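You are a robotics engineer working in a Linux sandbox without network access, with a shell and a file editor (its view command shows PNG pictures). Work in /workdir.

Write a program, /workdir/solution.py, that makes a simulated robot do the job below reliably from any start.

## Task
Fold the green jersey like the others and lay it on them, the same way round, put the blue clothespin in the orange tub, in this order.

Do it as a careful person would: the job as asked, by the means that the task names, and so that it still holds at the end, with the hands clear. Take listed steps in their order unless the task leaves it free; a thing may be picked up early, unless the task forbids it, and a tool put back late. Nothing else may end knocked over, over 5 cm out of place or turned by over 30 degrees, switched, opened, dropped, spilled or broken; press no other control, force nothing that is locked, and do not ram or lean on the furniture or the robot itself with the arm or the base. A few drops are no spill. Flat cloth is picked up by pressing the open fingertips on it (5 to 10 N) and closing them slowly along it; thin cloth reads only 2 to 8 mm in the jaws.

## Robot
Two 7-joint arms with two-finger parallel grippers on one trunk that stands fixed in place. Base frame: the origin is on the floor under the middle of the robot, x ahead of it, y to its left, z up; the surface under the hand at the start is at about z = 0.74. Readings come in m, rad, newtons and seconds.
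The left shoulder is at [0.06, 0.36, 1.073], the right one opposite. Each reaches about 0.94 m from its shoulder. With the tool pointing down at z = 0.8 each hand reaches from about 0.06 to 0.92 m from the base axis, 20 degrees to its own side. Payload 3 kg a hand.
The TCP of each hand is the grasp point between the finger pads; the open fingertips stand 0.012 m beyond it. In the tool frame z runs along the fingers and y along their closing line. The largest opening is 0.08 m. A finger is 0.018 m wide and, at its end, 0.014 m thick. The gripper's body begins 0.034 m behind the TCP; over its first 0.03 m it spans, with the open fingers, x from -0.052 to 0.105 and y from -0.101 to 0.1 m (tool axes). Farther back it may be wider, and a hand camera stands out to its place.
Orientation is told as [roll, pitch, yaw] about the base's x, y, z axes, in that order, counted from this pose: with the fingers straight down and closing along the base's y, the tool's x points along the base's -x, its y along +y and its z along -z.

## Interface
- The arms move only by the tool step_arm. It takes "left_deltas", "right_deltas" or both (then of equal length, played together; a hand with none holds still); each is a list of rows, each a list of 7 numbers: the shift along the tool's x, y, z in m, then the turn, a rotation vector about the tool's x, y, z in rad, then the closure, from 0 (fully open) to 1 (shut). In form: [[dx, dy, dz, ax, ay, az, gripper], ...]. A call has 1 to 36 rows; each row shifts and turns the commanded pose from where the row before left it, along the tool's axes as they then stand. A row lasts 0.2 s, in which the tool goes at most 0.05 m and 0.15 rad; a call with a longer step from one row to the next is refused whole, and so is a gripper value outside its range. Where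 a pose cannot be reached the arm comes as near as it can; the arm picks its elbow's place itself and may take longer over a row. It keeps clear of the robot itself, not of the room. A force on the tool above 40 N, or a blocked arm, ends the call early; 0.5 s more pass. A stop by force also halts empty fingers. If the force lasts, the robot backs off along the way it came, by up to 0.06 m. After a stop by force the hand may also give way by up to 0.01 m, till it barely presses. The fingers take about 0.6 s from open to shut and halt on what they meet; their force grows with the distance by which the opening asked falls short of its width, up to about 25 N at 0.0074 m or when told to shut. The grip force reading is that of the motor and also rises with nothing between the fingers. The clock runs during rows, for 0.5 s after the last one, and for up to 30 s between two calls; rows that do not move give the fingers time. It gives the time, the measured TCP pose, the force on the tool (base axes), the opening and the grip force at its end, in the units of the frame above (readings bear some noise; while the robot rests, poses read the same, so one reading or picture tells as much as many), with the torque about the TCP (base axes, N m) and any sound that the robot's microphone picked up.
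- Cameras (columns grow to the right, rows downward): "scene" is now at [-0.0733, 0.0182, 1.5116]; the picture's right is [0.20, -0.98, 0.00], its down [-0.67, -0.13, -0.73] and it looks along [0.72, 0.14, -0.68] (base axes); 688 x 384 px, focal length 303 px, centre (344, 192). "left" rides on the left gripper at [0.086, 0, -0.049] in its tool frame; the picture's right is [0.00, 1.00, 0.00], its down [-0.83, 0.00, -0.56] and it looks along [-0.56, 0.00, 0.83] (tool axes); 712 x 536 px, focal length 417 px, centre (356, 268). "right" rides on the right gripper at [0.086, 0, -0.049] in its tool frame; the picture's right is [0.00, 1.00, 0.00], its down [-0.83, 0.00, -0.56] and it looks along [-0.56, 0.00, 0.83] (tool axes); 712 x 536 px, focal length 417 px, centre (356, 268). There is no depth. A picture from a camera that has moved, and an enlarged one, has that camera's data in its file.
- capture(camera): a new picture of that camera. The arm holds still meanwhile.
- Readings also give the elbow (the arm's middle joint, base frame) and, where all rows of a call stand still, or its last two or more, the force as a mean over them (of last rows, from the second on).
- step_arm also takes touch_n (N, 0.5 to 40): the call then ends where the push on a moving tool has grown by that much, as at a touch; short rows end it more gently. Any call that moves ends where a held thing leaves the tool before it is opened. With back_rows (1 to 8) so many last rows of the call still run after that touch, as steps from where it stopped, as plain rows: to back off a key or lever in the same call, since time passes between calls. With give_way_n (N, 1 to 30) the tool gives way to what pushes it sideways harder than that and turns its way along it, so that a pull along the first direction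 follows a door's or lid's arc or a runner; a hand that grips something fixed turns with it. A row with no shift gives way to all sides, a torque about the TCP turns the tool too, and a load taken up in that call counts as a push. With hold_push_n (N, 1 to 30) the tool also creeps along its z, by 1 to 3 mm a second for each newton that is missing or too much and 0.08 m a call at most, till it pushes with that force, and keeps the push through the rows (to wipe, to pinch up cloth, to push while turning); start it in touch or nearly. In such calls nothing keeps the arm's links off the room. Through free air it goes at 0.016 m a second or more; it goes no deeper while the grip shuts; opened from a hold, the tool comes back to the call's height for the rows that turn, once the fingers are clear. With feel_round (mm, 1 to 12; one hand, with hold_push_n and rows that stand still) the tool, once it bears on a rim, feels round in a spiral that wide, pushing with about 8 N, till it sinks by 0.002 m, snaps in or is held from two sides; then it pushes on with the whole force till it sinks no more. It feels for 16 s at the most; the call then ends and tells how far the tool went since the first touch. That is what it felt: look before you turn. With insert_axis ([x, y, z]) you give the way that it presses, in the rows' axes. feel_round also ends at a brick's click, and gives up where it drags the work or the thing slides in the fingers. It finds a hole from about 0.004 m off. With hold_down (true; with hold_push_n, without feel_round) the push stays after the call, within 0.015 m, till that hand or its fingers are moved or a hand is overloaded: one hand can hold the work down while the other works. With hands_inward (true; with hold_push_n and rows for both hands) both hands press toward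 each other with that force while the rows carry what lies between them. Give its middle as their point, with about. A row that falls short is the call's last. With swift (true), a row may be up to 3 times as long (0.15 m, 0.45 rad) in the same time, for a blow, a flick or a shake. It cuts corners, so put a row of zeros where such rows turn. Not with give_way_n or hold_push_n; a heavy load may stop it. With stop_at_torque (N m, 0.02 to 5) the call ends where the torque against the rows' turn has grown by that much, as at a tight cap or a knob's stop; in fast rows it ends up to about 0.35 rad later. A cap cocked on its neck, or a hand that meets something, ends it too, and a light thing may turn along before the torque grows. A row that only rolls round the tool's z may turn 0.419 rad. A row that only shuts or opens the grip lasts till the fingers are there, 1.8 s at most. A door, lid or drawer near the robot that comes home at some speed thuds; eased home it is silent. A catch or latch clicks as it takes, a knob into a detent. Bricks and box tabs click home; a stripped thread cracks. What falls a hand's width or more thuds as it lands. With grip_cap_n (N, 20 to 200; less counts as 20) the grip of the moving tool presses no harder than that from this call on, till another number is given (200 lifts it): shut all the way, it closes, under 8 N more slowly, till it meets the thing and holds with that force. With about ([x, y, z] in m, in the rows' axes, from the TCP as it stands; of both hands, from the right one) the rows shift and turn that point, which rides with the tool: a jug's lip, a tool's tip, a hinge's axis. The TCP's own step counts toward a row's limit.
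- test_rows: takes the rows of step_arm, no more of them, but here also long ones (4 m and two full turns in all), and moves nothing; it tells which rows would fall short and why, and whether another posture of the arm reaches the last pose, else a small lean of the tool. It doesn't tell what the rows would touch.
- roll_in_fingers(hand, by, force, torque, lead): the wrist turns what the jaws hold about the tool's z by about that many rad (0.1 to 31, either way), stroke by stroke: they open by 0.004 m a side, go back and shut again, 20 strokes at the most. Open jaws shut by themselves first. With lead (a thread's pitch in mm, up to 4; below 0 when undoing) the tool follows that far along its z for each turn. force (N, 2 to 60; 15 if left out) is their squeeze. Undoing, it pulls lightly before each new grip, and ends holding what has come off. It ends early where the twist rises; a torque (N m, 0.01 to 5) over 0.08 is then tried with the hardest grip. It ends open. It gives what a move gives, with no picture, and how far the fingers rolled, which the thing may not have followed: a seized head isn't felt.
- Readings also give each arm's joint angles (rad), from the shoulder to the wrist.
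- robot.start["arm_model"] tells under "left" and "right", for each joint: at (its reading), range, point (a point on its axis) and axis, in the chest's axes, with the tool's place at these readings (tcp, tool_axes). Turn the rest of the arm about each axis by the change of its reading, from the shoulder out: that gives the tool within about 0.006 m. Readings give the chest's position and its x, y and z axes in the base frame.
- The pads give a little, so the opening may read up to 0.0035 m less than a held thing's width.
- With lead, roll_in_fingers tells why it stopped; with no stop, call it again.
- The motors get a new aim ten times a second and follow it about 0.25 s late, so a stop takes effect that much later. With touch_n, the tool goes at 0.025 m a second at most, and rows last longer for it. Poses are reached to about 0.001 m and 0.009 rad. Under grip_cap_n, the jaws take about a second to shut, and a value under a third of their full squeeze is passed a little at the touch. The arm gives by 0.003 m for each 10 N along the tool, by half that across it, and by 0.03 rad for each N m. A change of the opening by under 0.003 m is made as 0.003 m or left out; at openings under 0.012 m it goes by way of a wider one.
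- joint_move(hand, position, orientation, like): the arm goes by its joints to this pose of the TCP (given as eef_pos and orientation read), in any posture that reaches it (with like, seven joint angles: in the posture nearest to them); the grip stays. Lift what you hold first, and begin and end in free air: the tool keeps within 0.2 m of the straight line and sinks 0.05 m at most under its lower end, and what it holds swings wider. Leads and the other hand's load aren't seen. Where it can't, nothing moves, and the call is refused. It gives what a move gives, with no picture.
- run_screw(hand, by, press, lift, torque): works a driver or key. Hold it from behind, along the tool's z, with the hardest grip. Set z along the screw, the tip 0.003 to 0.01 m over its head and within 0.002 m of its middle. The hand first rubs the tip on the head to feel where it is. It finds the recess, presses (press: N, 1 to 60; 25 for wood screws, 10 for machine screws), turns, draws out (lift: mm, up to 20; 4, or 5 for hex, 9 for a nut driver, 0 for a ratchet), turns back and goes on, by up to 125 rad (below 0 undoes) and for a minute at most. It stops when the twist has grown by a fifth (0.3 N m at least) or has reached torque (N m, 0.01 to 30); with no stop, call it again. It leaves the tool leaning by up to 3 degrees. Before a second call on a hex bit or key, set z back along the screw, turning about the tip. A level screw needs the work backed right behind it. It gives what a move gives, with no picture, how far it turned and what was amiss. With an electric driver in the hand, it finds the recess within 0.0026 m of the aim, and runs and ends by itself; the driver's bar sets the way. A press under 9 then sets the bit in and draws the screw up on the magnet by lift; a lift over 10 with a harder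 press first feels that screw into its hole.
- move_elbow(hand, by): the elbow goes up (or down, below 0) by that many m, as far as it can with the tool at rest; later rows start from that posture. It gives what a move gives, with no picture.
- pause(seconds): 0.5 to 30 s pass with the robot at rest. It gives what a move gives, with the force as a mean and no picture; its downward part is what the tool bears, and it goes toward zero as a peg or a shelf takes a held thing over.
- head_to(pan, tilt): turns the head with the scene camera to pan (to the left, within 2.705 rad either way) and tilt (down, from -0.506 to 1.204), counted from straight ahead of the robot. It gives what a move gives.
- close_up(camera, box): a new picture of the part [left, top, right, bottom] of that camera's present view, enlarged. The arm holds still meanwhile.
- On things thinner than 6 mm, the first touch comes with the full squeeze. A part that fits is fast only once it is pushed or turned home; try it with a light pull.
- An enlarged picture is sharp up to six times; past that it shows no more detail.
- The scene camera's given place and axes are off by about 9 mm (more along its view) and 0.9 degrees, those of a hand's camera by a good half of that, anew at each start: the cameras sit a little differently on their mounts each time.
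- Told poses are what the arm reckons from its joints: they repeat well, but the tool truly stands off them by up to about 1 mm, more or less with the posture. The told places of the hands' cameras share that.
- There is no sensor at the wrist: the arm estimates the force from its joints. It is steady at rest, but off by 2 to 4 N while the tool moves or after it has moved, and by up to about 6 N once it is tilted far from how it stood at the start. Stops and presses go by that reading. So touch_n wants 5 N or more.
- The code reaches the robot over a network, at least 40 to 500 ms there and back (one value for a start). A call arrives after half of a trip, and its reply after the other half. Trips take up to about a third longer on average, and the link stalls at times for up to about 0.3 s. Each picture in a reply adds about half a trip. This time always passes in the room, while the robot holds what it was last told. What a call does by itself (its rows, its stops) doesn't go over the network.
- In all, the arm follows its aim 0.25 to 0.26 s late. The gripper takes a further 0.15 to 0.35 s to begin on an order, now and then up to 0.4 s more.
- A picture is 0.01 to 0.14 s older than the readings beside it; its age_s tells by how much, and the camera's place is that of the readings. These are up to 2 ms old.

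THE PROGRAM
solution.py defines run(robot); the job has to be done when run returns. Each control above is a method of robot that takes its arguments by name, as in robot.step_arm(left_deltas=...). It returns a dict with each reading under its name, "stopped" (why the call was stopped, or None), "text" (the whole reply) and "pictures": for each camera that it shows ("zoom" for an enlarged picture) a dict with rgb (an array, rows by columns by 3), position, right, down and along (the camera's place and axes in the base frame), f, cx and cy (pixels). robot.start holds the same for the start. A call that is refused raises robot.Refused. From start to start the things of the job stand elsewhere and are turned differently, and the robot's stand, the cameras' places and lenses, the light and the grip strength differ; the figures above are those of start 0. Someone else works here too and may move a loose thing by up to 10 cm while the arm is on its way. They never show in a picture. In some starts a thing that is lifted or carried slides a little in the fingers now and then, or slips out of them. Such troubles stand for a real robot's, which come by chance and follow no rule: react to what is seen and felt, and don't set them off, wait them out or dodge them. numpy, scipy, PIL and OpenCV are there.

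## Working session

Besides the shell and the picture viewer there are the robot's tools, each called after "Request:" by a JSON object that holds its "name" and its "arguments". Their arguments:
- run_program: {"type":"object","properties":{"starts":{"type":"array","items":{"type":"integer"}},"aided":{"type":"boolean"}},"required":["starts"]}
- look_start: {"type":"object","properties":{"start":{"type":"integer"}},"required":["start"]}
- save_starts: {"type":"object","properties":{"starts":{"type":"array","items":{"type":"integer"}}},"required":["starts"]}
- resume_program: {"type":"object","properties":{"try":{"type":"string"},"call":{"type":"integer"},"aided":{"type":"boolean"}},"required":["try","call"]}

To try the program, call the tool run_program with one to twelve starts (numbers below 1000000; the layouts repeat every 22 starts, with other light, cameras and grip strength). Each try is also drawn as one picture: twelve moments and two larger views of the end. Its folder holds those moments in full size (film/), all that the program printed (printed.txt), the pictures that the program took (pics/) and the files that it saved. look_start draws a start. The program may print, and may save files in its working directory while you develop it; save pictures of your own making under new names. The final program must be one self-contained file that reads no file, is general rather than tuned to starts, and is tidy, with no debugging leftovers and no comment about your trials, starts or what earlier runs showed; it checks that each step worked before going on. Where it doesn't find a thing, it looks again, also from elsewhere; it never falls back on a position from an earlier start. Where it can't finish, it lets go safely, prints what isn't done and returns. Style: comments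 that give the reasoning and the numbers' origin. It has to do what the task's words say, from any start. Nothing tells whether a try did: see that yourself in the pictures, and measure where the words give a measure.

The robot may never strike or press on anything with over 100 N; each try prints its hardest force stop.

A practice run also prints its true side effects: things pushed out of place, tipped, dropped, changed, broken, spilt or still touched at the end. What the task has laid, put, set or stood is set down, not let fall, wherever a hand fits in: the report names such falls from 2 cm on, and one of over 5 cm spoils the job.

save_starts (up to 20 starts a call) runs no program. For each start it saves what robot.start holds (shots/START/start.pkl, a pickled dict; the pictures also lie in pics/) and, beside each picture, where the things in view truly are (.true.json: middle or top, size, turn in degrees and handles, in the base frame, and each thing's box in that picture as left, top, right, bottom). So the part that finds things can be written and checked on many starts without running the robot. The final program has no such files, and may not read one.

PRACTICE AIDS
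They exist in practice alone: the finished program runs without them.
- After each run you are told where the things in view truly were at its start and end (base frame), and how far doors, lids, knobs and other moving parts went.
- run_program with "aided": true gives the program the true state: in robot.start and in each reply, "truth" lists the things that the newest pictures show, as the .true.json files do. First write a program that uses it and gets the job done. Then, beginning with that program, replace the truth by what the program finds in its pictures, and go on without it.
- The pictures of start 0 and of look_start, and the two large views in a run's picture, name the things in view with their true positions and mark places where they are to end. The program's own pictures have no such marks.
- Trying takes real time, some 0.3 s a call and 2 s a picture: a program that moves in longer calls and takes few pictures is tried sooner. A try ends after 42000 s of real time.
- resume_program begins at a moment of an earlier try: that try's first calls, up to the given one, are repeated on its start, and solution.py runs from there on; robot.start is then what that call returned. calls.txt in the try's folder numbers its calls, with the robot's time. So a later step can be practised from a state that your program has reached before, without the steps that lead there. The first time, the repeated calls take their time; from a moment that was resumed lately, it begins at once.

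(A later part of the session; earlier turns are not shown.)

```bash
cd /workdir; sed -n 1,420p src/a_base.py
```

```text
"""Fold the green jersey, lay it on the pile, then put the blue clothespin in the orange tub.

The jersey is hung up by a tip, spread by two corners and laid flat across the table, collar to
the left. Both sides are folded onto its back and the collar is folded down to the hem. Only the
right hand reaches the pile, and a bundle that hangs from one hand falls into pleats, so the
bundle is slid up onto the pile. Every step is planned from a new picture and checked by the
next one. Lengths are in m and angles in degrees, in the base frame.
"""
from collections import namedtuple
from contextlib import suppress
from itertools import permutations, zip_longest

import cv2
import numpy as np
from scipy.optimize import least_squares
from scipy.spatial import cKDTree
from scipy.spatial.transform import Rotation

HANDS = ('left', 'right')
SIDE = {'left': 1, 'right': -1}

# From the robot's description.
TABLE = 0.74
SHOULDER = {hand: np.array([0.06, 0.36 * SIDE[hand], 1.073]) for hand in HANDS}
DOWN = np.diag([-1.0, 1.0, -1.0])       # the tool's axes at orientation zero
OPEN = 0.08
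ROW_SHIFT, ROW_TURN, MOST_ROWS = 0.048, 0.145, 36
ELBOW_UP = [0, -0.2, 0, 2.0, 0, 1.3, 0]  # joint angles of either arm, reaching straight ahead

# Measured on the things themselves.
PILE_TOP = TABLE + 0.041
HEAP_TOP = TABLE + 0.08
THICKEST = 0.013                        # jaws that are wider apart have not shut on cloth
TUB_SIZE, TUB_TOP, TUB_WALL = (0.125, 0.100), TABLE + 0.04, 0.007
PIN_SIZE, PIN_TOP = (0.076, 0.018), TABLE + 0.016
# One half of the flat jersey's outline, as (across, from the hem up).
HEM_CORNER, ARMPIT = (0.172, 0.0), (0.178, 0.27)
CUFF_LOW, CUFF_TOP = (0.222, 0.262), (0.277, 0.343)
SEAM, COLLAR, NECK = (0.16, 0.433), (0.06, 0.478), (0.0, 0.46)
SHOULDER_HOLD = (0.172, 0.424)          # where the line of the side seam meets the shoulder


class Setback(Exception):
    """A step did not give what it should."""


def require(condition, complaint):
    if not condition:
        raise Setback(complaint)


# ---------------------------------------------------------------------------- plane geometry

def heading(degrees):
    return np.array([np.cos(np.radians(degrees)), np.sin(np.radians(degrees))])


def angle(vector):
    return np.degrees(np.arctan2(vector[1], vector[0]))


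def wrap(degrees, middle=0.0, period=360.0):
    return (degrees - middle + period / 2) % period - period / 2 + middle


def distance(a, b):
    return np.linalg.norm(np.subtract(a, b), axis=-1)


def polyline(corners, spacing=0.004):
    corners = np.asarray(corners, float)
    return np.concatenate([np.linspace(a, b, int(distance(a, b) / spacing) + 2)
                           for a, b in zip(corners, corners[1:])])


def mirrored(point):
    return -point[0], point[1]


class Frame:
    """Axes on the table: v runs along the heading yaw, u to the right of it."""

    def __init__(self, origin, yaw, size=None):
        self.origin, self.yaw, self.size = np.array(origin, float), float(yaw), size
        self.axes = np.array([heading(yaw - 90), heading(yaw)])

    def world(self, uv):
        return self.origin + np.asarray(uv, float) @ self.axes

    def local(self, xy):
        return (np.asarray(xy, float) - self.origin) @ self.axes.T

    def corners(self):
        return self.world(np.array([[-1, -1], [1, -1], [1, 1], [-1, 1]]) * self.size / 2)

    def clearance(self, xy):
        """How far points lie outside the rectangle of this size about the origin."""
        return np.linalg.norm(np.maximum(abs(self.local(xy)) - self.size / 2, 0), axis=-1)


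def rectangle(points):
    """The smallest rectangle round the points, with v along its longer sides."""
    middle, (a, b), yaw = cv2.minAreaRect(np.float32(points) * 1000)
    return Frame(np.array(middle) / 1000, yaw if a > b else yaw + 90, np.sort([a, b]) / 1000)


# ---------------------------------------------------------------------------- the arms

def posture(yaw, tilt=0.0, toward=None):
    """The tool turned by yaw about the vertical, then leaning by tilt toward a heading.

    The jaws close square to the heading yaw. The camera rides behind the fingers and looks
    forward along that heading.
    """
    return np.r_[yaw, tilt * heading(yaw if toward is None else toward)]


def lean(pose):
    return Rotation.from_rotvec(np.radians([pose[2], -pose[1], 0.0]))


def tool_axes(pose):
    return (lean(pose) * Rotation.from_euler('z', pose[0], degrees=True)).as_matrix() @ DOWN


def bearing(hand, at):
    return angle(np.subtract(at[:2], SHOULDER[hand][:2]))


def middle_yaw(hand, at):
    """By the arm model the last joint turns the hand 164 degrees either way from this yaw."""
    return bearing(hand, at) - 45 * SIDE[hand]


def within_turn(hand, at, yaw):
    """The nearest yaw that keeps a little clear of the ends of the last joint."""
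    return np.clip(yaw, middle_yaw(hand, at) - 159, middle_yaw(hand, at) + 159)


def in_reach(hand, at, pose):
    """By the arm model the wrist sits 0.207 m up the tool and 0.088 m off its axis, and the
    elbow is nearly straight when the wrist is 0.70 m from the shoulder."""
    z = tool_axes(pose)[:, 2]
    back = SHOULDER[hand] - (np.asarray(at) - 0.207 * z)
    return np.hypot(back @ z, np.linalg.norm(back - (back @ z) * z) - 0.088) < 0.70


def reaching(hand, at, yaw, tilt=0.0):
    """The posture with the least lean away from the shoulder that reaches this point."""
    poses = [posture(yaw, t, bearing(hand, at)) for t in np.arange(tilt, 70, 2.0)]
    return next((pose for pose in poses if in_reach(hand, at, pose)), poses[-1])


def gripping(hand, at, yaw, slack=0.0, upright=15):
    """A posture to grip at this point with the jaws level and closing square to yaw, give or
    take slack; None where the arm is too short.

    Level jaws may lean only along their heading. Past upright degrees the camera would come down
    on the work, so the hand is then turned round.
    """
    outward = bearing(hand, at)
    yaw = wrap(yaw, outward, 180)
    for give in np.linspace(0, slack, 4):
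        toward = yaw + np.clip(outward - yaw, -give, give)
        for tilt in range(0, 37 if give == slack else upright + 1, 3):
            pose = posture(toward, tilt)
            if all(in_reach(hand, np.add(at, [0, 0, up]), pose) for up in (0, 0.05)):
                if tilt <= upright:
                    return pose
                round_about = toward - 180 * SIDE[hand]
                if within_turn(hand, at, round_about) == round_about:
                    return posture(round_about, tilt, toward)
    return None


def tip_depth(pose):
    """How far the lowest edge of the fingertips (0.018 m wide) lies under the TCP."""
    tilt = np.radians(np.hypot(*pose[1:]))
    return 0.012 * np.cos(tilt) + 0.009 * np.sin(tilt)


def body_depth(pose):
    """How far the lowest corner of the gripper's body lies under the TCP."""
    corners = np.array([[-0.052, -0.1, -0.034], [-0.052, 0.1, -0.034], [0.03, -0.1, -0.034],
                        [0.03, 0.1, -0.034], [0.105, -0.03, -0.034], [0.105, 0.03, -0.034]])
    return -(corners @ tool_axes(pose)[2]).min()


# A waypoint: place, posture, opening (None keeps each as it is) and the least number of rows.
To = namedtuple('To', 'at pose gap rows', defaults=(None, None, None, 1))


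class Arms:
    def __init__(self, robot):
        self.robot = robot
        self.readings = robot.start
        self.asked = {hand: self.gap(hand) for hand in HANDS}
        self.aim = {}       # rows count from the commanded place, which a pressing hand is not at
        self.camera_errors = {}

    def at(self, hand):
        return np.array(self.readings[hand + '_eef_pos'])

    def gap(self, hand):
        return self.readings[hand + '_finger_gap']

    def holds(self, hand):
        """Empty jaws shut to zero; a single layer of cloth keeps them 0.0015 m apart."""
        return self.asked[hand] == 0 and self.gap(hand) > 0.0008

    def pose(self, hand):
        """The present posture, with yaw counted within the range of the last joint."""
        turn = Rotation.from_euler('xyz', self.readings[hand + '_orientation'])
        z = turn.apply([0, 0, -1])
        pose = posture(0, np.degrees(np.arccos(np.clip(-z[2], -1, 1))), angle(z))
        yaw = angle((lean(pose).inv() * turn).apply([1, 0, 0]))
        pose[0] = wrap(yaw, middle_yaw(hand, self.at(hand)))
        return pose

    def rows(self, ways):
        """Rows that lead the hands, in step, through their waypoints."""
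        now = {hand: np.r_[self.aim.get(hand, self.at(hand)), self.pose(hand), self.asked[hand]]
               for hand in ways}
        rows = {hand: [] for hand in ways}
        for legs in zip_longest(*ways.values(), fillvalue=To()):
            goals, count = {}, max(leg.rows for leg in legs)
            for hand, leg in zip(ways, legs):
                goal = goals[hand] = now[hand].copy()
                for part, value in ((slice(0, 3), leg.at), (slice(3, 6), leg.pose), (6, leg.gap)):
                    if value is not None:
                        goal[part] = value
                way = Rotation.from_matrix([tool_axes(p) for p in
                                            np.linspace(now[hand][3:6], goal[3:6], 9)])
                turn = 8 * (way[:-1].inv() * way[1:]).magnitude().max()
                shift = distance(goal[:3], now[hand][:3])
                count = max(count, int(np.ceil(max(shift / ROW_SHIFT, turn / ROW_TURN))))
            for hand in ways:
                steps = np.linspace(now[hand], goals[hand], count + 1)
                for a, b in zip(steps, steps[1:]):
                    axes = tool_axes(a[3:6])
                    turn = Rotation.from_matrix(axes.T @ tool_axes(b[3:6])).as_rotvec()
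                    closure = np.clip(1 - b[6] / OPEN, 0, 1)
                    rows[hand].append(np.r_[axes.T @ (b[:3] - a[:3]), turn, closure].tolist())
            now = goals
        return rows, now

    def move(self, ways, **options):
        """Moves the hands, and checks that they arrived and still hold what they held."""
        rows, goals = self.rows(ways)
        carrying = [hand for hand in ways if self.holds(hand)
                    and all(row[6] == 1 for row in rows[hand])]
        for first in range(0, len(next(iter(rows.values()))), MOST_ROWS):
            part = {hand + '_deltas': rows[hand][first:first + MOST_ROWS] for hand in ways}
            self.readings = self.robot.step_arm(**part, **options)
            stopped, short = self.readings['stopped'], 'out of reach' in self.readings['text']
            if stopped or short:
                break
        if stopped and not carrying and 'left the tool' in stopped:
            stopped, short = None, True     # cloth sprang out of the closing jaws
        for hand, goal in goals.items():
            self.aim.pop(hand, None)
            if not (stopped or short):
                self.asked[hand] = goal[6]
                if 0.002 < self.at(hand)[2] - goal[2] and distance(self.at(hand), goal[:3]) < 0.01:
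                    self.aim[hand] = goal[:3]
            elif hand not in carrying:
                self.asked[hand] = self.gap(hand) if self.gap(hand) > THICKEST else goal[6]
        require(not stopped or 'touch_n' in options, f'a move was stopped: {stopped}')
        for hand, goal in goals.items():
            require(hand not in carrying or self.holds(hand), f'the {hand} hand lost what it held')
            require(stopped or distance(self.at(hand), goal[:3]) < 0.03,
                    f'the {hand} hand fell short of its aim')
        return stopped

    def pinch(self, spots, middle=None, opening=0.04, least=0.0026, thick=0.0, above=0.06):
        """Pinches up cloth at spots {hand: (xy, posture)}; gives the places of the holds.

        Fingertips aimed 0.0015 m into the table press with 8 to 10 N through the arm's give.
        Front and back of the jersey together read 0.003 m or more; a hand that reads less has
        only the upper layer and tries again: harder and, if the cloth's middle is given, wider
        and nearer to it.
        """
        holds = {}
        for again in range(4):
            ways = {}
            for hand, (xy, pose) in spots.items():
                wider = 0.0
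                if middle is not None:
                    xy, wider = xy + 0.005 * again * heading(angle(middle - xy)), 0.008 * again
                holds[hand] = xy
                z = TABLE + thick - 0.0015 - 0.0008 * again + tip_depth(pose)
                ways[hand] = [To([*xy, z + above], pose, opening + wider),
                              To([*xy, z + 0.012], rows=2), To([*xy, z], rows=2)]
            self.move(ways)
            for rows in (3, 1, 1):      # a fold that springs out of the jaws halts the closing
                wide = [hand for hand in spots if self.gap(hand) > THICKEST]
                if wide:
                    self.move({hand: [To(gap=0, rows=rows)] for hand in wide})
            spots = {hand: spot for hand, spot in spots.items()
                     if not (self.holds(hand) and least <= self.gap(hand) < THICKEST)}
            if not spots:
                return holds
            self.release(spots, max(0.03, opening - 0.015), above=above)
        raise Setback('the cloth could not be pinched up')

    def release(self, hands, opening=0.03, onward=(0, 0), above=0.06, pose=None):
        """Opens and lifts the hands. Going onward first, the rear finger wipes flat the tab of
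        cloth that stood between the jaws."""
        self.move({hand: [To(gap=opening)]
                   + [To(self.at(hand) + [*onward, 0.002], pose, rows=2)] * any(onward)
                   + [To(self.at(hand) + [*onward, above], rows=2)] for hand in hands})

    def part(self):
        """Hands that are close together cannot rise side by side. The left arm lies over the
        right one, so it leaves first."""
        left = self.at('left')
        if distance(left, self.at('right')) < 0.28:
            self.move({'left': [To(left + [0, 0, 0.08]), To(left + [-0.03, 0.18, 0.16])]})

    def press(self, hand, force):
        """Lowers the hand in steps till it bears on something with this force; gives the height
        at which it is then aimed. Arm and fingertips give 0.001 m for about 2.3 N."""
        free, aim = self.readings[hand + '_force'][2], self.at(hand)
        for _ in range(16):
            missing = force - (self.readings[hand + '_force'][2] - free)
            if missing < 2:
                return aim[2]
            self.aim[hand], aim = aim, aim - [0, 0, min(0.004, missing / 2300)]
            self.move({hand: [To(aim, rows=2)]})
            self.aim[hand] = aim
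        raise Setback('there is nothing under the hand')

    def wipe(self, hand, start, end, z, pose=None, opening=None):
        """Draws the fingertips along just over the cloth, which flips a folded-back end out."""
        self.move({hand: [To([*start, z + 0.05], pose, opening), To([*start, z], rows=2),
                          To([*end, z], rows=5), To([*end, z + 0.05], rows=2)]})

    def picture(self, camera, box=None):
        if box is None:
            picture = self.robot.capture(camera=camera)['pictures'][camera]
        else:
            picture = self.robot.close_up(camera=camera, box=box)['pictures']['zoom']
        return corrected(picture, self.camera_errors.get(camera, np.zeros(6)))

    def look(self, hand, xy, yaw, height=0.31):
        """A picture of a place on the table. The camera sees from straight under itself forward,
        so the hand stops a little short of the place; it faces one that it cannot get over."""
        yaw = within_turn(hand, xy, yaw)
        at = np.r_[xy - 0.3 * height * heading(yaw), TABLE + height]
        if not in_reach(hand, at, posture(yaw, 8, bearing(hand, at))):
            yaw = bearing(hand, xy)
            at[:2] = xy - 0.3 * height * heading(yaw)
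            while not in_reach(hand, at, posture(yaw)):
                at[:2] -= 0.01 * heading(yaw)
        self.move({hand: [To(at, reaching(hand, at, yaw), OPEN)]})
        return self.picture(hand)

    def rest(self, hands=HANDS):
        """High and to the side, where the scene camera sees the table under the hands. An elbow
        that has drifted aside is put back, before it brings the first joint to its end."""
        places = {hand: [0.55, 0.40 * SIDE[hand], 1.17] for hand in hands}
        self.move({hand: [To([*self.at(hand)[:2], max(self.at(hand)[2], 0.92)]),
                          To(places[hand], posture(0), OPEN)] for hand in hands})
        for hand in hands:
            if abs(self.readings[hand + '_joint angles'][2]) > 0.3:
                with suppress(self.robot.Refused):
                    self.readings = self.robot.joint_move(
                        hand=hand, position=places[hand], orientation=[0, 0, 0], like=ELBOW_UP)


# ---------------------------------------------------------------------------- seeing

# Hue from, hue to, and least saturation (of 255). The bare table stays under 65.
COLOURS = {'green': (115, 180, 75), 'red': (335, 370, 80), 'orange': (8, 30, 125),
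           'yellow': (32, 62, 125), 'blue': (200, 240, 95)}
# Pictures are redrawn as maps of the table: rows run toward the robot, columns to its right.
CELL, MAP_CORNER, MAP_SHAPE = 0.002, np.array([1.10, 0.80]), (370, 1000)


def coloured(picture, colour):
    low, high, saturation = COLOURS[colour]
    hsv = cv2.cvtColor(cv2.GaussianBlur(np.ascontiguousarray(picture['rgb']), (3, 3), 0),
                       cv2.COLOR_RGB2HSV_FULL)
    return (((hsv[..., 0] * (360 / 256) - low) % 360 < high - low)
            & (hsv[..., 1] > saturation) & (hsv[..., 2] > 20))


def intrinsics(picture):
    """The matrix from directions in the base frame to homogeneous pixels."""
    f = picture['f']
    return (np.array([[f, 0, picture['cx']], [0, f, picture['cy']], [0, 0, 1]])
            @ np.array([picture['right'], picture['down'], picture['along']]))


def pixel(picture, point):
    u, v, w = intrinsics(picture) @ (np.asarray(point) - picture['position'])
    return np.array([u / w, v / w])


def sight(picture, pixels, axis, level):
    """Where the pixels' lines of sight meet the plane on which one coordinate has this level."""
    rays = np.c_[pixels, np.ones(len(pixels))] @ np.linalg.inv(intrinsics(picture)).T
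    eye = np.asarray(picture['position'])
    return eye + rays * (level - eye[axis]) / rays[:, axis:axis + 1]


def corrected(picture, error):
    """The picture with its camera shifted (m) and turned (rad) in its own axes."""
    axes = np.array([picture['right'], picture['down'], picture['along']])
    right, down, along = Rotation.from_rotvec(error[3:]).as_matrix().T @ axes
    return dict(picture, position=picture['position'] + error[:3] @ axes,
                right=right, down=down, along=along)


def camera_errors(views, front):
    """The hand cameras' errors with which all views (hand, picture) of the flat jersey agree on
    its outline. They are counted in their usual sizes, from the robot's description."""
    usual = np.array([0.003, 0.003, 0.004, 0.005, 0.005, 0.005])
    edges = [max(cv2.findContours(np.uint8(coloured(picture, 'green')), cv2.RETR_EXTERNAL,
                                  cv2.CHAIN_APPROX_NONE)[0], key=len)[::4, 0] for _, picture in views]
```

```bash
cd /workdir; sed -n 420,620p src/a_base.py
```

```text
                                  cv2.CHAIN_APPROX_NONE)[0], key=len)[::4, 0] for _, picture in views]

    def errors(x):
        return dict(zip(HANDS, x.reshape(2, 6) * usual))

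    def drawn(x):
        return [sight(corrected(picture, errors(x)[hand]), edge, 2, TABLE + 0.004)[:, :2]
                for (hand, picture), edge in zip(views, edges)]

    def misses(x, pairs):
        # Neighbouring points err alike, so 0.002 m on the outline is weighed as if it were 0.01 m.
        lines = drawn(x)
        return np.concatenate([x] + [np.sum((lines[i][own] - lines[j][other]) * normals, axis=1) / 0.01
                                     for i, own, j, other, normals in pairs])

    x = np.zeros(12)
    for within in (0.025, 0.015, 0.008, 0.005):
        lines, pairs = drawn(x), []
        for i, j in permutations(range(len(views)), 2):
            apart, nearest = cKDTree(lines[j]).query(lines[i])
            own = (apart < within) & (lines[i][:, 0] > front + 0.02)
            along = np.roll(lines[j], 3, axis=0) - np.roll(lines[j], -3, axis=0)
            normals = heading(angle(along[nearest[own]].T) + 90).T
            pairs.append((i, own, j, nearest[own], normals))
        x = least_squares(misses, x, args=(pairs,), max_nfev=4).x
    return errors(x)


def redraw(picture, image, z):
    """An image from this camera as a map of the level plane at height z."""
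    corner = np.r_[MAP_CORNER, z] - picture['position']
    matrix = intrinsics(picture) @ np.c_[[0, -CELL, 0], [-CELL, 0, 0], corner]
    drawn = cv2.warpPerspective(image, matrix, MAP_SHAPE[::-1],
                                flags=cv2.INTER_LINEAR | cv2.WARP_INVERSE_MAP)
    rows, columns = np.ogrid[:MAP_SHAPE[0], :MAP_SHAPE[1]]
    drawn[matrix[2, 0] * columns + matrix[2, 1] * rows + matrix[2, 2] < 0.01] = 0
    return drawn


def footprint(picture, colour, *heights):
    """A map of where a thing of this colour stands. Seen aslant, a thick thing hides the table
    behind it; what it covers at all of its heights is its true footprint."""
    mask = np.uint8(coloured(picture, colour)) * 255
    return np.all([redraw(picture, mask, z) > 127 for z in heights], axis=0)


def places(mask):
    return MAP_CORNER - CELL * np.argwhere(mask)


def cells(xy):
    return np.clip(np.int32(np.round((MAP_CORNER - xy) / CELL)), 0, np.subtract(MAP_SHAPE, 1))


def outlines(mask):
    """The outer outlines of a map's patches, the largest first."""
    mask = cv2.morphologyEx(np.uint8(mask), cv2.MORPH_CLOSE, np.ones((3, 3)))
    mask = cv2.morphologyEx(mask, cv2.MORPH_OPEN, np.ones((3, 3)))
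    found = cv2.findContours(mask, cv2.RETR_EXTERNAL, cv2.CHAIN_APPROX_NONE)[0]
    return [MAP_CORNER - CELL * contour[:, 0, ::-1]
            for contour in sorted(found, key=cv2.contourArea, reverse=True)]


def area(outline):
    return cv2.contourArea(np.float32(outline))


def enclosed(outline):
    """The map of all that lies within an outline."""
    corners = np.ascontiguousarray(cells(outline)[:, ::-1], np.int32)
    return cv2.fillPoly(np.zeros(MAP_SHAPE, np.uint8), [corners], 1) > 0


def lettering(mask, outline):
    """The places of the white print: the holes in a jersey's patch of colour."""
    holes = np.uint8(enclosed(outline) & ~mask)
    return places(cv2.morphologyEx(holes, cv2.MORPH_OPEN, np.ones((3, 3))))


def collar_way(mask, folded):
    """Of a folded jersey's four headings, the one toward its collar: the white number lies in
    the middle of the opposite half. None where no number shows."""
    patch = np.mgrid[-0.03:0.03:0.003, -0.095:-0.03:0.003].reshape(2, -1).T
    white = {}
    for yaw in folded.yaw + np.arange(0, 360, 90):
        rows, columns = cells(Frame(folded.origin, yaw).world(patch)).T
        white[wrap(yaw)] = 1 - mask[rows, columns].mean()
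    second, most = sorted(white, key=white.get)[-2:]
    return most if white[most] > 0.1 and white[most] > 1.5 * white[second] else None


def hull(outline):
    corners = cv2.convexHull(np.float32(outline))[:, 0]
    return polyline([*corners, corners[0]], CELL)


def find_pile(picture):
    """The top jersey of the pile, with v toward its collar."""
    mask = footprint(picture, 'red', PILE_TOP - 0.005, PILE_TOP - 0.012)
    for outline in map(hull, outlines(mask)[:1]):
        pile = rectangle(outline)
        if (pile.size[0] > 0.18 and 0.21 < pile.size[1] < 0.29
                and area(outline) > 0.8 * pile.size.prod()):
            yaw = collar_way(mask, pile)
            if yaw is not None:
                return squared(outline, yaw)
    return None


def find_thing(picture, colour, size, top, near, within, avoid=None):
    """The patch of this colour and about this size (length, width) that is nearest to a place.
    Gaps as wide as that between a pin's two thin legs are filled."""
    disc = cv2.getStructuringElement(cv2.MORPH_ELLIPSE, (11, 11))
    upper, lower = (cv2.morphologyEx(np.uint8(footprint(picture, colour, z)), cv2.MORPH_CLOSE, disc)
                    for z in (top, (TABLE + top) / 2))
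    found = [thing for thing in map(rectangle, outlines(upper & lower)[:12])
             if abs(thing.size[1] - size[0]) < 0.028 and abs(thing.size[0] - size[1]) < 0.022
             and distance(thing.origin, near) < within
             and (avoid is None or avoid.clearance(thing.origin) > 0.05)]
    return min(found, key=lambda thing: distance(thing.origin, near), default=None)


def table_edge(picture, start, axis, way):
    """The first sharp change of colour on the way from start along x or y, as the median over a
    band 0.5 m broad. The coloured things on the table and their shadows do not count."""
    rgb = np.ascontiguousarray(picture['rgb'])
    things = np.any([footprint(picture, colour, TABLE) for colour in ('green', 'red')], axis=0)
    bare = cv2.dilate(np.uint8(things), np.ones((17, 17))) == 0
    seen = redraw(picture, np.full_like(rgb[..., 0], 255), TABLE) == 255
    cell, half = cells(start), int(0.25 / CELL)
    band = np.s_[cell[axis]::-way, max(cell[1 - axis] - half, 0):cell[1 - axis] + half]
    image, bare, seen = (np.moveaxis(layer, axis, 0)[band] for layer in
                         (np.log(redraw(picture, rgb, TABLE) + 10.0), bare, seen))
    change = np.ma.array(np.linalg.norm(image[6:] - image[:-6], axis=2) * bare[3:-3],
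                         mask=~(seen[6:] & seen[:-6]))
    steps = np.ma.median(change, axis=1).filled(0) * (change.count(axis=1) > half)
    sharp = np.flatnonzero(steps > max(0.12, 3 * np.median(steps)))
    if not len(sharp):
        return None
    peak = steps[sharp[0]:sharp[0] + 8] ** 2
    return start[axis] + way * CELL * (3 + sharp[0] + peak @ np.arange(len(peak)) / peak.sum())


def match(shape, outline, guesses, front):
    """Lays a shape on an outline. Gives its frame and the share of it that lies within 0.01 m of
    the outline; what would hang over the table's front edge does not count."""
    tree = cKDTree(outline)

    def misses(x):
        points = Frame(x[:2], x[2] * 300).world(shape)      # a degree is worth 0.003 m
        return np.where(points[:, 0] > front + 0.008, tree.query(points)[0], 0.006)

    fits = []
    for guess in guesses:
        x = np.r_[guess.origin, guess.yaw / 300]
        for scale in (0.02, 0.005):
            x = least_squares(misses, x, loss='cauchy', f_scale=scale, diff_step=1e-3,
                              max_nfev=25).x
        frame = Frame(x[:2], x[2] * 300)
        seen = frame.world(shape)[:, 0] > front + 0.008
        fits.append((frame, np.sum(misses(x)[seen] < 0.01) / max(seen.sum(), 0.6 * len(shape))))
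    return max(fits, key=lambda fit: fit[1])


def crossings(uv, axis, level):
    """The least and greatest other coordinate where an outline crosses a line."""
    off = abs(uv[:, axis] - level)
    along = uv[off < off.min() + 0.003, 1 - axis]
    return along.min(), along.max()


def edge_line(uv, side, low, high):
    """Slope and offset of u over v along one long side of an outline."""
    v = np.linspace(low, high, 25)
    u = np.array([crossings(uv, 1, level)[side > 0] for level in v])
    slope = np.median((u[12:] - u[:13]) / (v[12:] - v[:13]))
    return slope, np.median(u - slope * v)


def collar_offset(uv, u):
    """How far the neckline, a dip between two points, lies beside u; v runs up the jersey."""
    offsets = np.arange(-0.046, 0.047, 0.002)
    left, middle, right = (np.array([crossings(uv, 0, u + point + offset)[1] for offset in offsets])
                           for point in (-COLLAR[0], 0, COLLAR[0]))
    return offsets[np.argmax(np.convolve(left + right - 2 * middle, np.ones(3), 'same'))]


def squared(outline, yaw):
    """The rectangle that an outline's four sides keep to, with v near this heading."""
    rough = rectangle(outline)
    frame = Frame(rough.origin, wrap(rough.yaw, yaw, 90))
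    slopes = [edge_line(frame.local(outline), side, -0.09, 0.08)[0] for side in (-1, 1)]
    frame = Frame(rough.origin, frame.yaw - np.degrees(np.mean(slopes)))
    uv = frame.local(outline)
    left, right = np.median([crossings(uv, 1, v) for v in np.linspace(-0.09, 0.08, 18)], axis=0)
    ends = np.array([crossings(uv, 0, u) for u in np.linspace(-0.08, 0.08, 17)])
    low, high = np.median(ends[:, 0]), np.percentile(ends[:, 1], 80)
    return Frame(frame.world(((left + right) / 2, (low + high) / 2)), frame.yaw,
                 np.array([right - left, high - low]))
```

```bash
cd /workdir; sed -n 1,470p src/b_job.py
```

```text
# ---------------------------------------------------------------------------- the job

# The small things: colour, size, top, and how they are gripped (height of the TCP, opening,
# least reading when held). The tub is taken by a long wall, above the pin that lies in it.
Kind = namedtuple('Kind', 'name colour size top grip_z opening least')
TUB = Kind('the orange tub', 'orange', TUB_SIZE, TUB_TOP, TUB_TOP - 0.002, 0.036, 0.0015)
PIN = Kind('the blue clothespin', 'blue', PIN_SIZE, PIN_TOP, TABLE + 0.016, 0.045, 0.008)

ATTEMPTS = 8
FLAT_LENGTH = COLLAR[1]
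FOLD_WIDTH = 0.206                      # between the creases; it bulges to the others' 0.215 m
DIAGONAL = 0.46                         # only a cuff and the far hem corner are farther apart
GATHERED = 0.025                        # of the bundle's length, by jaws that close from 0.064 m
# At the same size the green jersey looks this much wider and longer than the red one, whose
# round edges and shaded sides do not count.
LOOKS_LARGER = np.array([0.018, 0.012])
ACROSS = {'left': -90, 'right': 90}     # jaws close along x, with the cameras on the outside
HANG = np.array([0.66, 0.04, 1.48])     # the jersey, 0.56 m from tip to tip, hangs clear of all


class Job:
    def __init__(self, robot):
        self.robot, self.arms = robot, Arms(robot)
        self.pan = robot.start['head pan, tilt'][0]
        self.scene_error = np.zeros(2)  # of the scene camera, in parts of its focal length
        self.seen = {}                  # kind: where it was seen last
        self.tub_home = None            # set while the tub stands aside
        self.pile_home = None           # set while the pile is out of its place
        self.laid = None                # the green jersey in the pile's axes, once it lies there
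        self.heap = self.pile = self.bundle = None
        # numpy raises ValueError where a picture shows nothing of what is to be measured.
        self.troubles = Setback, robot.Refused, ValueError

    # ------------------------------------------------------------------------ finding things

    def scene(self, box):
        picture = self.arms.picture('scene', box)
        picture['cx'] += picture['f'] * self.scene_error[0]
        picture['cy'] += picture['f'] * self.scene_error[1]
        return picture

    def overview(self, pan):
        self.robot.head_to(pan=float(pan), tilt=0.62)
        return self.scene([114, 62, 574, 322])

    def views(self):
        """Pictures of the whole table: from the head first, then from either hand."""
        self.arms.rest()
        for turn in (0, 0.4, -0.4):
            yield self.overview(self.pan + turn)
        for hand in HANDS:
            for y in (0.6, 0.2):
                yield self.arms.look(hand, np.array([0.7, y * SIDE[hand]]), ACROSS[hand])
            self.arms.rest([hand])

    def search(self, find, name, first=None):
        """What find makes of the first picture, or else of any other; and that picture."""
        for source in ([first] if first else [], self.views()):
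            for picture in source:
                found = find(picture)
                if found is not None:
                    return found, picture
        raise Setback(f'{name} was not found')

    def finder(self, kind, near, within):
        return lambda picture: find_thing(picture, kind.colour, kind.size, kind.top, near, within,
                                          self.pile)

    def locate_heap(self):
        def find(picture):
            found = outlines(footprint(picture, 'green', TABLE + 0.005, TABLE + 0.025))
            return found[0] if found and area(found[0]) > 0.01 else None
        self.heap = rectangle(self.search(find, 'the green jersey')[0])

    def side_view(self, folded):
        """A folded jersey from close by. It is always seen from its own right side, so the
        camera's error is the same for all of them and drops out when one is laid on another."""
        return self.arms.look('right', folded.origin, folded.yaw + 90)

    def locate_pile(self):
        for _ in range(3):
            picture = self.side_view(self.pile)
            pile = find_pile(picture)
            if pile is None:
                self.pile = self.search(find_pile, 'the pile')[0]
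                continue
            moved, self.pile = distance(pile.origin, self.pile.origin), pile
            if moved < 0.04:
                return
        raise Setback('the pile was not seen clearly')

    def survey(self):
        self.locate_heap()
        self.pan = np.arctan2(self.heap.origin[1], self.heap.origin[0] + 0.07)
        view = self.overview(self.pan)
        rough, seen_in = self.search(find_pile, 'the pile', view)
        self.pile = rough
        self.locate_pile()
        # The hand camera is the truer one, so the pile serves to set the scene camera right.
        error = (pixel(seen_in, [*rough.origin, PILE_TOP])
                 - pixel(seen_in, [*self.pile.origin, PILE_TOP])) / seen_in['f']
        if seen_in is view and np.linalg.norm(error) < 0.045:
            self.scene_error = error
            view['cx'] += view['f'] * error[0]
            view['cy'] += view['f'] * error[1]
        x, y = self.heap.origin[0], self.pile.origin[1]
        self.front = self.search(lambda picture: table_edge(picture, (x - 0.08, y + 0.15), 0, -1),
                                 "the table's front edge",
                                 self.arms.look('right', np.array([x - 0.15, y]), 90))[0]
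        self.ends = [self.search(lambda picture: table_edge(
            picture, self.heap.origin + [0.1, 0.2 * way], 1, way), "the table's end", view)[0]
                     for way in (-1, 1)]
        for kind in (TUB, PIN):
            self.seen[kind] = self.search(self.finder(kind, self.heap.origin, 0.7), kind.name,
                                          view)[0]
        # The hands reach equally well with the hem at y = -0.24. It moves right, as far as the
        # left hand allows, to leave the tub room on the table; and it keeps clear of the pile.
        self.hem = max(np.clip(self.ends[1] - 0.66, -0.34, -0.24),
                       self.pile.corners()[:, 1].max() + 0.025)
        self.arms.rest(['right'])

    # ------------------------------------------------------------------------ tub and pin

    @staticmethod
    def grip_on(kind, thing, hand):
        """Where and in which posture this hand grips the thing; None where it is too far."""
        spot = thing.origin
        if kind is TUB:
            walls = thing.world([[side * (TUB_SIZE[1] - TUB_WALL) / 2, 0] for side in (-1, 1)])
            spot = walls[np.argmin(distance(walls, SHOULDER[hand][:2]))]
        at = np.r_[spot, kind.grip_z]
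        pose = reaching(hand, at, wrap(thing.yaw, bearing(hand, at), 180))
        if np.hypot(*pose[1:]) > 10:
            pose = gripping(hand, at, thing.yaw, 45) if kind is PIN else None
        return None if pose is None else (at, pose)

    def hand_for(self, thing):
        return min(HANDS, key=lambda hand: distance(thing.origin, SHOULDER[hand][:2]))

    def inspect(self, kind, hand):
        """Looks at the thing from just above, till it lies where it was thought to lie."""
        for _ in range(4):
            guess = self.seen[kind]
            yaw = wrap(guess.yaw, bearing(hand, guess.origin), 180)
            picture = self.arms.look(hand, guess.origin, yaw, 0.2 if kind is TUB else 0.16)
            thing = self.finder(kind, guess.origin, 0.15)(picture)
            self.seen[kind] = thing or self.search(self.finder(kind, guess.origin, 0.4),
                                                   kind.name)[0]
            if thing and distance(thing.origin, guess.origin) < 0.02:
                return picture
        raise Setback(f'{kind.name} was not seen clearly')

    def take(self, kind, hand):
        """Grips the thing gently; gives the place of the grip."""
        for _ in range(3):
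            self.inspect(kind, hand)
            grip = self.grip_on(kind, self.seen[kind], hand)
            if grip is None:
                raise Setback(f'{kind.name} is out of reach')
            at, pose = grip
            self.arms.move({hand: [To(at + [0, 0, 0.04], pose, kind.opening)]}, grip_cap_n=20)
            if not self.arms.move({hand: [To(at, rows=4)]}, touch_n=10):
                self.arms.move({hand: [To(gap=0)]})
                if self.arms.gap(hand) > kind.least:
                    return at
            self.arms.release([hand], kind.opening)
        raise Setback(f'{kind.name} could not be gripped')

    def carry(self, kind, hand, goal):
        """Takes the thing and sets it down with its middle at the goal. It is carried just clear
        of the table, or of what lies in the way, so that a slip does no harm."""
        for _ in range(3):
            at = self.take(kind, hand)
            thing = self.seen[kind]
            way = polyline([thing.origin, goal])
            others = [(self.heap, HEAP_TOP), (self.pile, PILE_TOP + 0.03)]
            others += [(seen, other.top) for other, seen in self.seen.items() if other is not kind]
            lift = 0.006 + max([0] + [top - TABLE + 0.01 for other, top in others if other and
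                                      other.clearance(way).min() < kind.size[0] / 2 + 0.025])
            end = at + [*(goal - thing.origin), 0]
            try:
                self.arms.move({hand: [To(at + [0, 0, lift], rows=2),
                                       To(end + [0, 0, lift], rows=2 + len(way) // 8),
                                       To(end + [0, 0, 0.006]), To(end, rows=2)]})
            except Setback:
                self.seen[kind] = Frame(thing.origin + (self.arms.at(hand) - at)[:2], thing.yaw,
                                        thing.size)
                self.let_go()
                continue
            self.arms.release([hand], kind.opening)
            self.seen[kind] = Frame(goal, thing.yaw, thing.size)
            self.inspect(kind, hand)
            if distance(self.seen[kind].origin, goal) < 0.02:
                return
        raise Setback(f'{kind.name} could not be moved')

    def parking(self, kind):
        """A hand and a near place for a thing that is off the folding ground and off the way to
        the pile; None if it lies clear already."""
        thing = self.seen[kind]
        reach = np.ptp(thing.corners(), axis=0) / 2
        way = cKDTree(polyline([(self.front + 0.2, self.hem), self.pile.origin]))

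        def room(spots):
            beside = np.maximum(self.hem - 0.1 - spots[:, 1], spots[:, 1] - self.hem - FLAT_LENGTH - 0.04)
            return np.min([beside, way.query(spots)[0] - 0.18, self.heap.clearance(spots) - 0.1],
                          axis=0) - reach[1]

        if room(thing.origin[None])[0] > 0.03:
            return None
        spots = np.mgrid[self.front + reach[0] + 0.025:0.86:0.02,
                         self.ends[0] + 0.045:self.ends[1] - 0.045:0.005].reshape(2, -1).T
        free = room(spots) > 0
        for other, seen in self.seen.items():
            if other is not kind:       # with room for the open fingers beside either
                free &= seen.clearance(spots) > kind.size[0] / 2 + 0.04
        cost = distance(spots, thing.origin) - 3 * np.minimum(room(spots), 0.06)
        if kind is TUB:                 # at the front, to leave the pin a place behind it
            cost += 2 * spots[:, 0]
        for spot in spots[free][np.argsort(cost[free])]:
            for hand in sorted(HANDS, key=lambda hand: distance(spot, SHOULDER[hand][:2])):
                grip = distance(spot, SHOULDER[hand][:2]) < 0.78 and self.grip_on(kind, thing, hand)
                if grip and in_reach(hand, grip[0] + [*(spot - thing.origin), 0], grip[1]):
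                    return hand, spot
        raise Setback(f'there is no room to put {kind.name} aside')

    def clear_table(self):
        """The jersey needs more room than there is between the pile and the tub."""
        for kind in (TUB, PIN):
            plan = self.parking(kind)
            if plan:
                self.inspect(kind, plan[0])
                plan = self.parking(kind)
            if plan:
                if kind is TUB:
                    self.tub_home = plan[0], self.seen[TUB].origin
                self.carry(kind, *plan)
        self.arms.rest()
        for hand in HANDS:      # cloth wants the full grip again
            self.arms.move({hand: [To(self.arms.at(hand) + [0, 0, 0.005])]}, grip_cap_n=200)

    def return_tub(self):
        if self.tub_home:
            if self.heap:
                self.locate_heap()
                require(self.heap.clearance(self.tub_home[1]) > 0.07, 'the jersey lies there')
            self.carry(TUB, *self.tub_home)
            self.tub_home = None

    def pin_into_tub(self):
        hand = self.hand_for(Frame((self.seen[TUB].origin + self.seen[PIN].origin) / 2, 0))
        for _ in range(3):
            # The pin goes lengthwise into the half of the tub that the other pin leaves free.
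            picture = self.inspect(TUB, hand)
            tub = self.seen[TUB]
            if self.pin_is_in(picture):
                return
            yellow = tub.local(places(footprint(picture, 'yellow', PIN_TOP)))
            yellow = yellow[np.all(abs(yellow) < np.array(TUB_SIZE[::-1]) / 2 - TUB_WALL, axis=1)]
            spot = tub.world([-0.011 * np.sign(yellow[:, 0].mean()) if len(yellow) else 0, 0])
            at = self.take(PIN, hand)
            pose = posture(wrap(tub.yaw, bearing(hand, spot), 180))
            over, floor = TUB_TOP + 0.035, PIN.grip_z + 0.004
            try:
                self.arms.move({hand: [To([*at[:2], over], rows=2), To([*spot, over], pose, rows=6),
                                       To([*spot, TUB_TOP + 0.022], rows=2)]})
                self.arms.move({hand: [To([*spot, floor], rows=8)]}, touch_n=5)
                if self.arms.at(hand)[2] > floor + 0.016:
                    raise Setback('the pin came down on the rim')
                self.arms.release([hand], self.arms.gap(hand) + 0.008)
            except Setback:
                if self.arms.holds(hand):
                    self.arms.move({hand: [To([*spot, over]), To([*at[:2], over]), To(at, rows=4)]})
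                self.let_go()
        if not self.pin_is_in(self.inspect(TUB, hand)):
            raise Setback('the clothespin did not go into the tub')

    def pin_is_in(self, picture):
        blue = self.seen[TUB].local(places(footprint(picture, 'blue', PIN_TOP)))
        inside = np.all(abs(blue) < np.array(TUB_SIZE[::-1]) / 2 - TUB_WALL / 2, axis=1)
        return inside.sum() * CELL ** 2 > 0.3 * np.prod(PIN_SIZE)

    def let_go(self):
        """Lowers what the hands still hold till it touches, opens them, and lifts them."""
        high, low = {}, {}
        for hand in filter(self.arms.holds, HANDS):
            x, y, z = self.arms.at(hand)
            x = max(x, self.front + 0.05)
            pose = reaching(hand, [x, y, TABLE], self.arms.pose(hand)[0])
            high[hand] = [To([x, y, z + 0.01]), To([x, y, min(z + 0.01, 0.86)], pose)]
            low[hand] = [To([x, y, TABLE + 0.016])]
        if high:
            with suppress(Setback, self.robot.Refused):
                self.arms.move(high)
                self.arms.move(low, touch_n=6)
        for hand in HANDS:
            with suppress(Setback, self.robot.Refused):
                self.arms.release([hand], 0.045)
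                self.arms.part()

    # ------------------------------------------------------------------------ unfolding

    def cloth(self, pictures, z=TABLE + 0.005):
        """The jersey's outline and print. Of two pictures, each serves for its own end."""
        mask = footprint(pictures[0], 'green', z)
        if len(pictures) == 2:
            middle = (pictures[0]['position'][1] + pictures[1]['position'][1]) / 2
            column = int((MAP_CORNER[1] - middle) / CELL)
            mask[:, column:] = footprint(pictures[1], 'green', z)[:, column:]
        found = outlines(mask)
        if not found or area(found[0]) < 0.01:
            raise Setback('the jersey is not where it should be')
        return found[0], lettering(mask, found[0])

    def pictures_from(self, x, y, apart, yaws):
        ways = {}
        for hand in HANDS:
            at = [x, y + apart * SIDE[hand], 1.05]
            ways[hand] = [To(at, reaching(hand, at, yaws[hand]), OPEN)]
        self.arms.move(ways)
        return [self.arms.picture(hand) for hand in HANDS]

    def from_above(self, x, z=TABLE + 0.005):
        return self.cloth(self.pictures_from(x, self.hem + 0.235, 0.24, ACROSS), z)

    def align_cameras(self):
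        """The hand cameras disagree by up to 0.02 m on the table, which would skew the folds. So
        each one looks at the flat jersey from two sides."""
        y = self.hem + 0.235
        pictures = (self.pictures_from(0.69, y, 0.24, ACROSS)
                    + self.pictures_from(self.front + 0.09, y, 0.17, dict.fromkeys(HANDS, 0)))
        self.arms.camera_errors = camera_errors(list(zip(2 * HANDS, pictures)), self.front)

    def take_tip(self):
        """The left hand pinches the jersey's leftmost tip. Where that is too far for it, the
        right hand draws the tip nearer first."""
        tip = self.heap.origin + [0, np.ptp(self.heap.corners()[:, 1]) / 2]
        hand = None
        for _ in range(6):
            last, hand = hand, 'left' if distance(tip, SHOULDER['left'][:2]) < 0.84 else 'right'
            if last not in (None, hand):
                self.arms.rest([last])
            yaw = -70 if hand == 'left' else -90
            outline = self.cloth([self.arms.look(hand, tip - [0, 0.02], yaw, 0.24)])[0]
            near = np.min([distance(outline, SHOULDER[either][:2]) for either in HANDS], axis=0)
            outline = outline[(outline[:, 0] > self.front + 0.03) & (near < 0.84)]
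            require(len(outline), 'the jersey is out of reach')
            guess, tip = tip, outline[outline[:, 1] > outline[:, 1].max() - 0.003].mean(axis=0)
            if distance(tip, guess) > 0.04:
                continue
            inward = angle(outline[distance(outline, tip) < 0.05].mean(axis=0) - tip)
            spot = tip + 0.017 * heading(inward)
            pose = gripping(hand, [*spot, TABLE + 0.011], inward, 75)
            if pose is None:
                continue
            self.arms.pinch({hand: (spot, pose)}, spot + heading(inward), 0.045, 0.001)
            if hand == 'left':
                return
            tip = np.array([min(spot[0], 0.7), spot[1] + 0.2])
            self.arms.move({hand: [To([*spot, 0.78]), To([*tip, 0.79], rows=6), To([*tip, 0.76])]})
            self.arms.release([hand])
        raise Setback('no tip of the jersey could be taken')

    def lowest_corner(self, upper, lower):
        """The lowest point of the hanging jersey, and how broad that corner looks to the lower
        hand. This hand's camera tells its height and its x; the scene camera tells its y."""
        hold = self.arms.at(upper)

        def lowest(picture, axis, level):
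            mask = cv2.morphologyEx(np.uint8(coloured(picture, 'green')), cv2.MORPH_OPEN,
                                    np.ones((3, 3)))
            # Deep shade splits the jersey's patch, and the room has greenish specks of its own.
            labels = cv2.connectedComponents(cv2.dilate(mask, np.ones((15, 15))))[1]
            sizes = np.bincount(labels.ravel(), mask.ravel())
            jersey = mask & (sizes > 0.2 * sizes.max())[labels]
            points = sight(picture, np.argwhere(jersey)[:, ::-1], axis, level)
            points = points[distance(points[:, :2], hold[:2]) < 0.15]
            require(len(points) > 300, 'the jersey does not hang from the hand')
            z = np.sort(points[:, 2])[10]
            tip = points[points[:, 2] < z + 0.02, :2]
            return np.r_[tip.mean(axis=0), z], np.ptp(tip[:, 0])

        side = self.arms.picture(lower)
        x, _, z = lowest(side, 1, hold[1])[0]
        column, row = np.int32(pixel(self.arms.picture('scene'), [*hold[:2], z + 0.06])).tolist()
        behind = self.scene([column - 70, max(row - 40, 0), column + 70, row + 70])
        return lowest(side, 1, lowest(behind, 0, x)[0][1])

    def catch_corner(self, upper, lower):
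        """The upper hand holds the jersey up, and the lower one takes the corner that hangs
        lowest. Gives the length of cloth between them. Right mirrors left."""
        side, (x, y, z) = SIDE[upper], self.arms.at(upper)
        top, level = HANG * [1, side, 1], posture(90 * side, 75)
        self.arms.move({
            upper: [To([x, y, max(z, 0.85)]),
                    To([0.66, (y + top[1]) / 2, max(z, 1.1)], posture(-75 * side, 10, -40 * side)),
                    To(top, posture(-82 * side, 50, -40 * side))],
            lower: [To(), To([0.58, -0.40 * side, 1.14], posture(35 * side, 15, 90 * side)),
                    To([0.66, -0.26 * side, 1.04], level, 0.065)]})
        tip, breadth = self.lowest_corner(upper, lower)
        along, yaw = tool_axes(level)[:, 2], -82
        for again in range(3):
            # Jaws that close within the cloth's plane catch one layer or roll the front against
            # the back, which leaves pleats. Seen square on, a corner is 0.04 m broad or more.
            if again or breadth > 0.045:
                yaw -= 36
                self.arms.move({upper: [To(pose=posture(yaw * side, 50, -40 * side), rows=8),
                                        To(rows=4)]})
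                tip = self.lowest_corner(upper, lower)[0]
            require(tip[2] > 0.85, 'the jersey hangs too low')
            # The pads close 0.02 m above the very tip, with the cloth well between them.
            self.arms.move({lower: [To(tip + [0, 0, 0.02] - 0.092 * along, rows=3)]})
            at = self.lowest_corner(upper, lower)[0] + [0, 0, 0.02] + 0.008 * along
            require(at[2] > 0.87, 'the jersey hangs too low')
            self.arms.move({lower: [To(at, rows=3), To(gap=0)]})
            both_layers = self.arms.gap(lower) > 0.0021
            if self.arms.holds(lower) and (both_layers or lower == 'left' or again == 2):
                return distance(self.arms.at(upper), self.arms.at(lower))
            self.arms.move({lower: [To(gap=0.065), To(at - 0.14 * along, rows=3)]})
        raise Setback('the hanging corner could not be caught')

    def take_diagonal(self):
        """Gets a cuff and the far hem corner into the hands; gives the length between them.

        They are each other's lowest corner. After a setback the first tip may be any point of
        the jersey, so the hands then take turns till it has twice hung at its full length.
        """
        self.take_tip()
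        self.robot.head_to(pan=0.0, tilt=0.6)
        trusted = self.attempt == 1
        for upper, lower in 3 * [HANDS, HANDS[::-1]]:
            length = self.catch_corner(upper, lower)
            if trusted and length > DIAGONAL:
                return length
            trusted = length > DIAGONAL
            ys = {hand: SIDE[hand] * max(length / 2 - 0.03, 0.1) for hand in HANDS}
            self.arms.move(self.sweep(ys, ACROSS, [(0.64, 1.33, 8)]))
            self.arms.release([upper], 0.045, above=0.03)
            self.arms.rest([upper])
        raise Setback('the jersey did not come undone')

    def sweep(self, ys, yaws, path):
        """Both hands, each at its own y, follow one path of (x, z, rows)."""
        ways = {hand: [] for hand in HANDS}
        for x, z, rows in path:
            for hand in HANDS:
                pose = reaching(hand, [x, ys[hand], z], yaws[hand])
                at = [x, ys[hand], max(z, TABLE + 0.012 + body_depth(pose))]
                ways[hand].append(To(at, pose, rows=rows))
        return ways

    def lay_away(self, ys, yaws, far):
        """Lowers the hanging jersey in front of the table and draws it over the front edge, which
        smooths it; the side that faced the robot comes to lie on top."""
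        near = self.front - 0.05
        self.arms.move(self.sweep(ys, yaws, [(near, 1.0, 4), (near + 0.09, 0.88, 4),
                                             (far - 0.1, 0.80, 6), (far, 0.768, 4)]))
        self.arms.release(HANDS)

    def spread(self):
        """From any heap to the jersey lying flat, held up by a shoulder and the hem corner below."""
        length = self.take_diagonal()
        # Held by a cuff and the far hem corner, the jersey hangs doubled along that diagonal.
        # Laid toward the robot it shows its collar and the other shoulder.
        middle = np.clip(-0.04, self.hem + 0.235, self.hem + 0.27)
        ys = {hand: middle + SIDE[hand] * (length - 0.025) / 2 for hand in HANDS}
        slack = {hand: ys[hand] - 0.03 * SIDE[hand] for hand in HANDS}
        ways = self.sweep(slack, ACROSS, [(0.72, 1.14, 1)])
```

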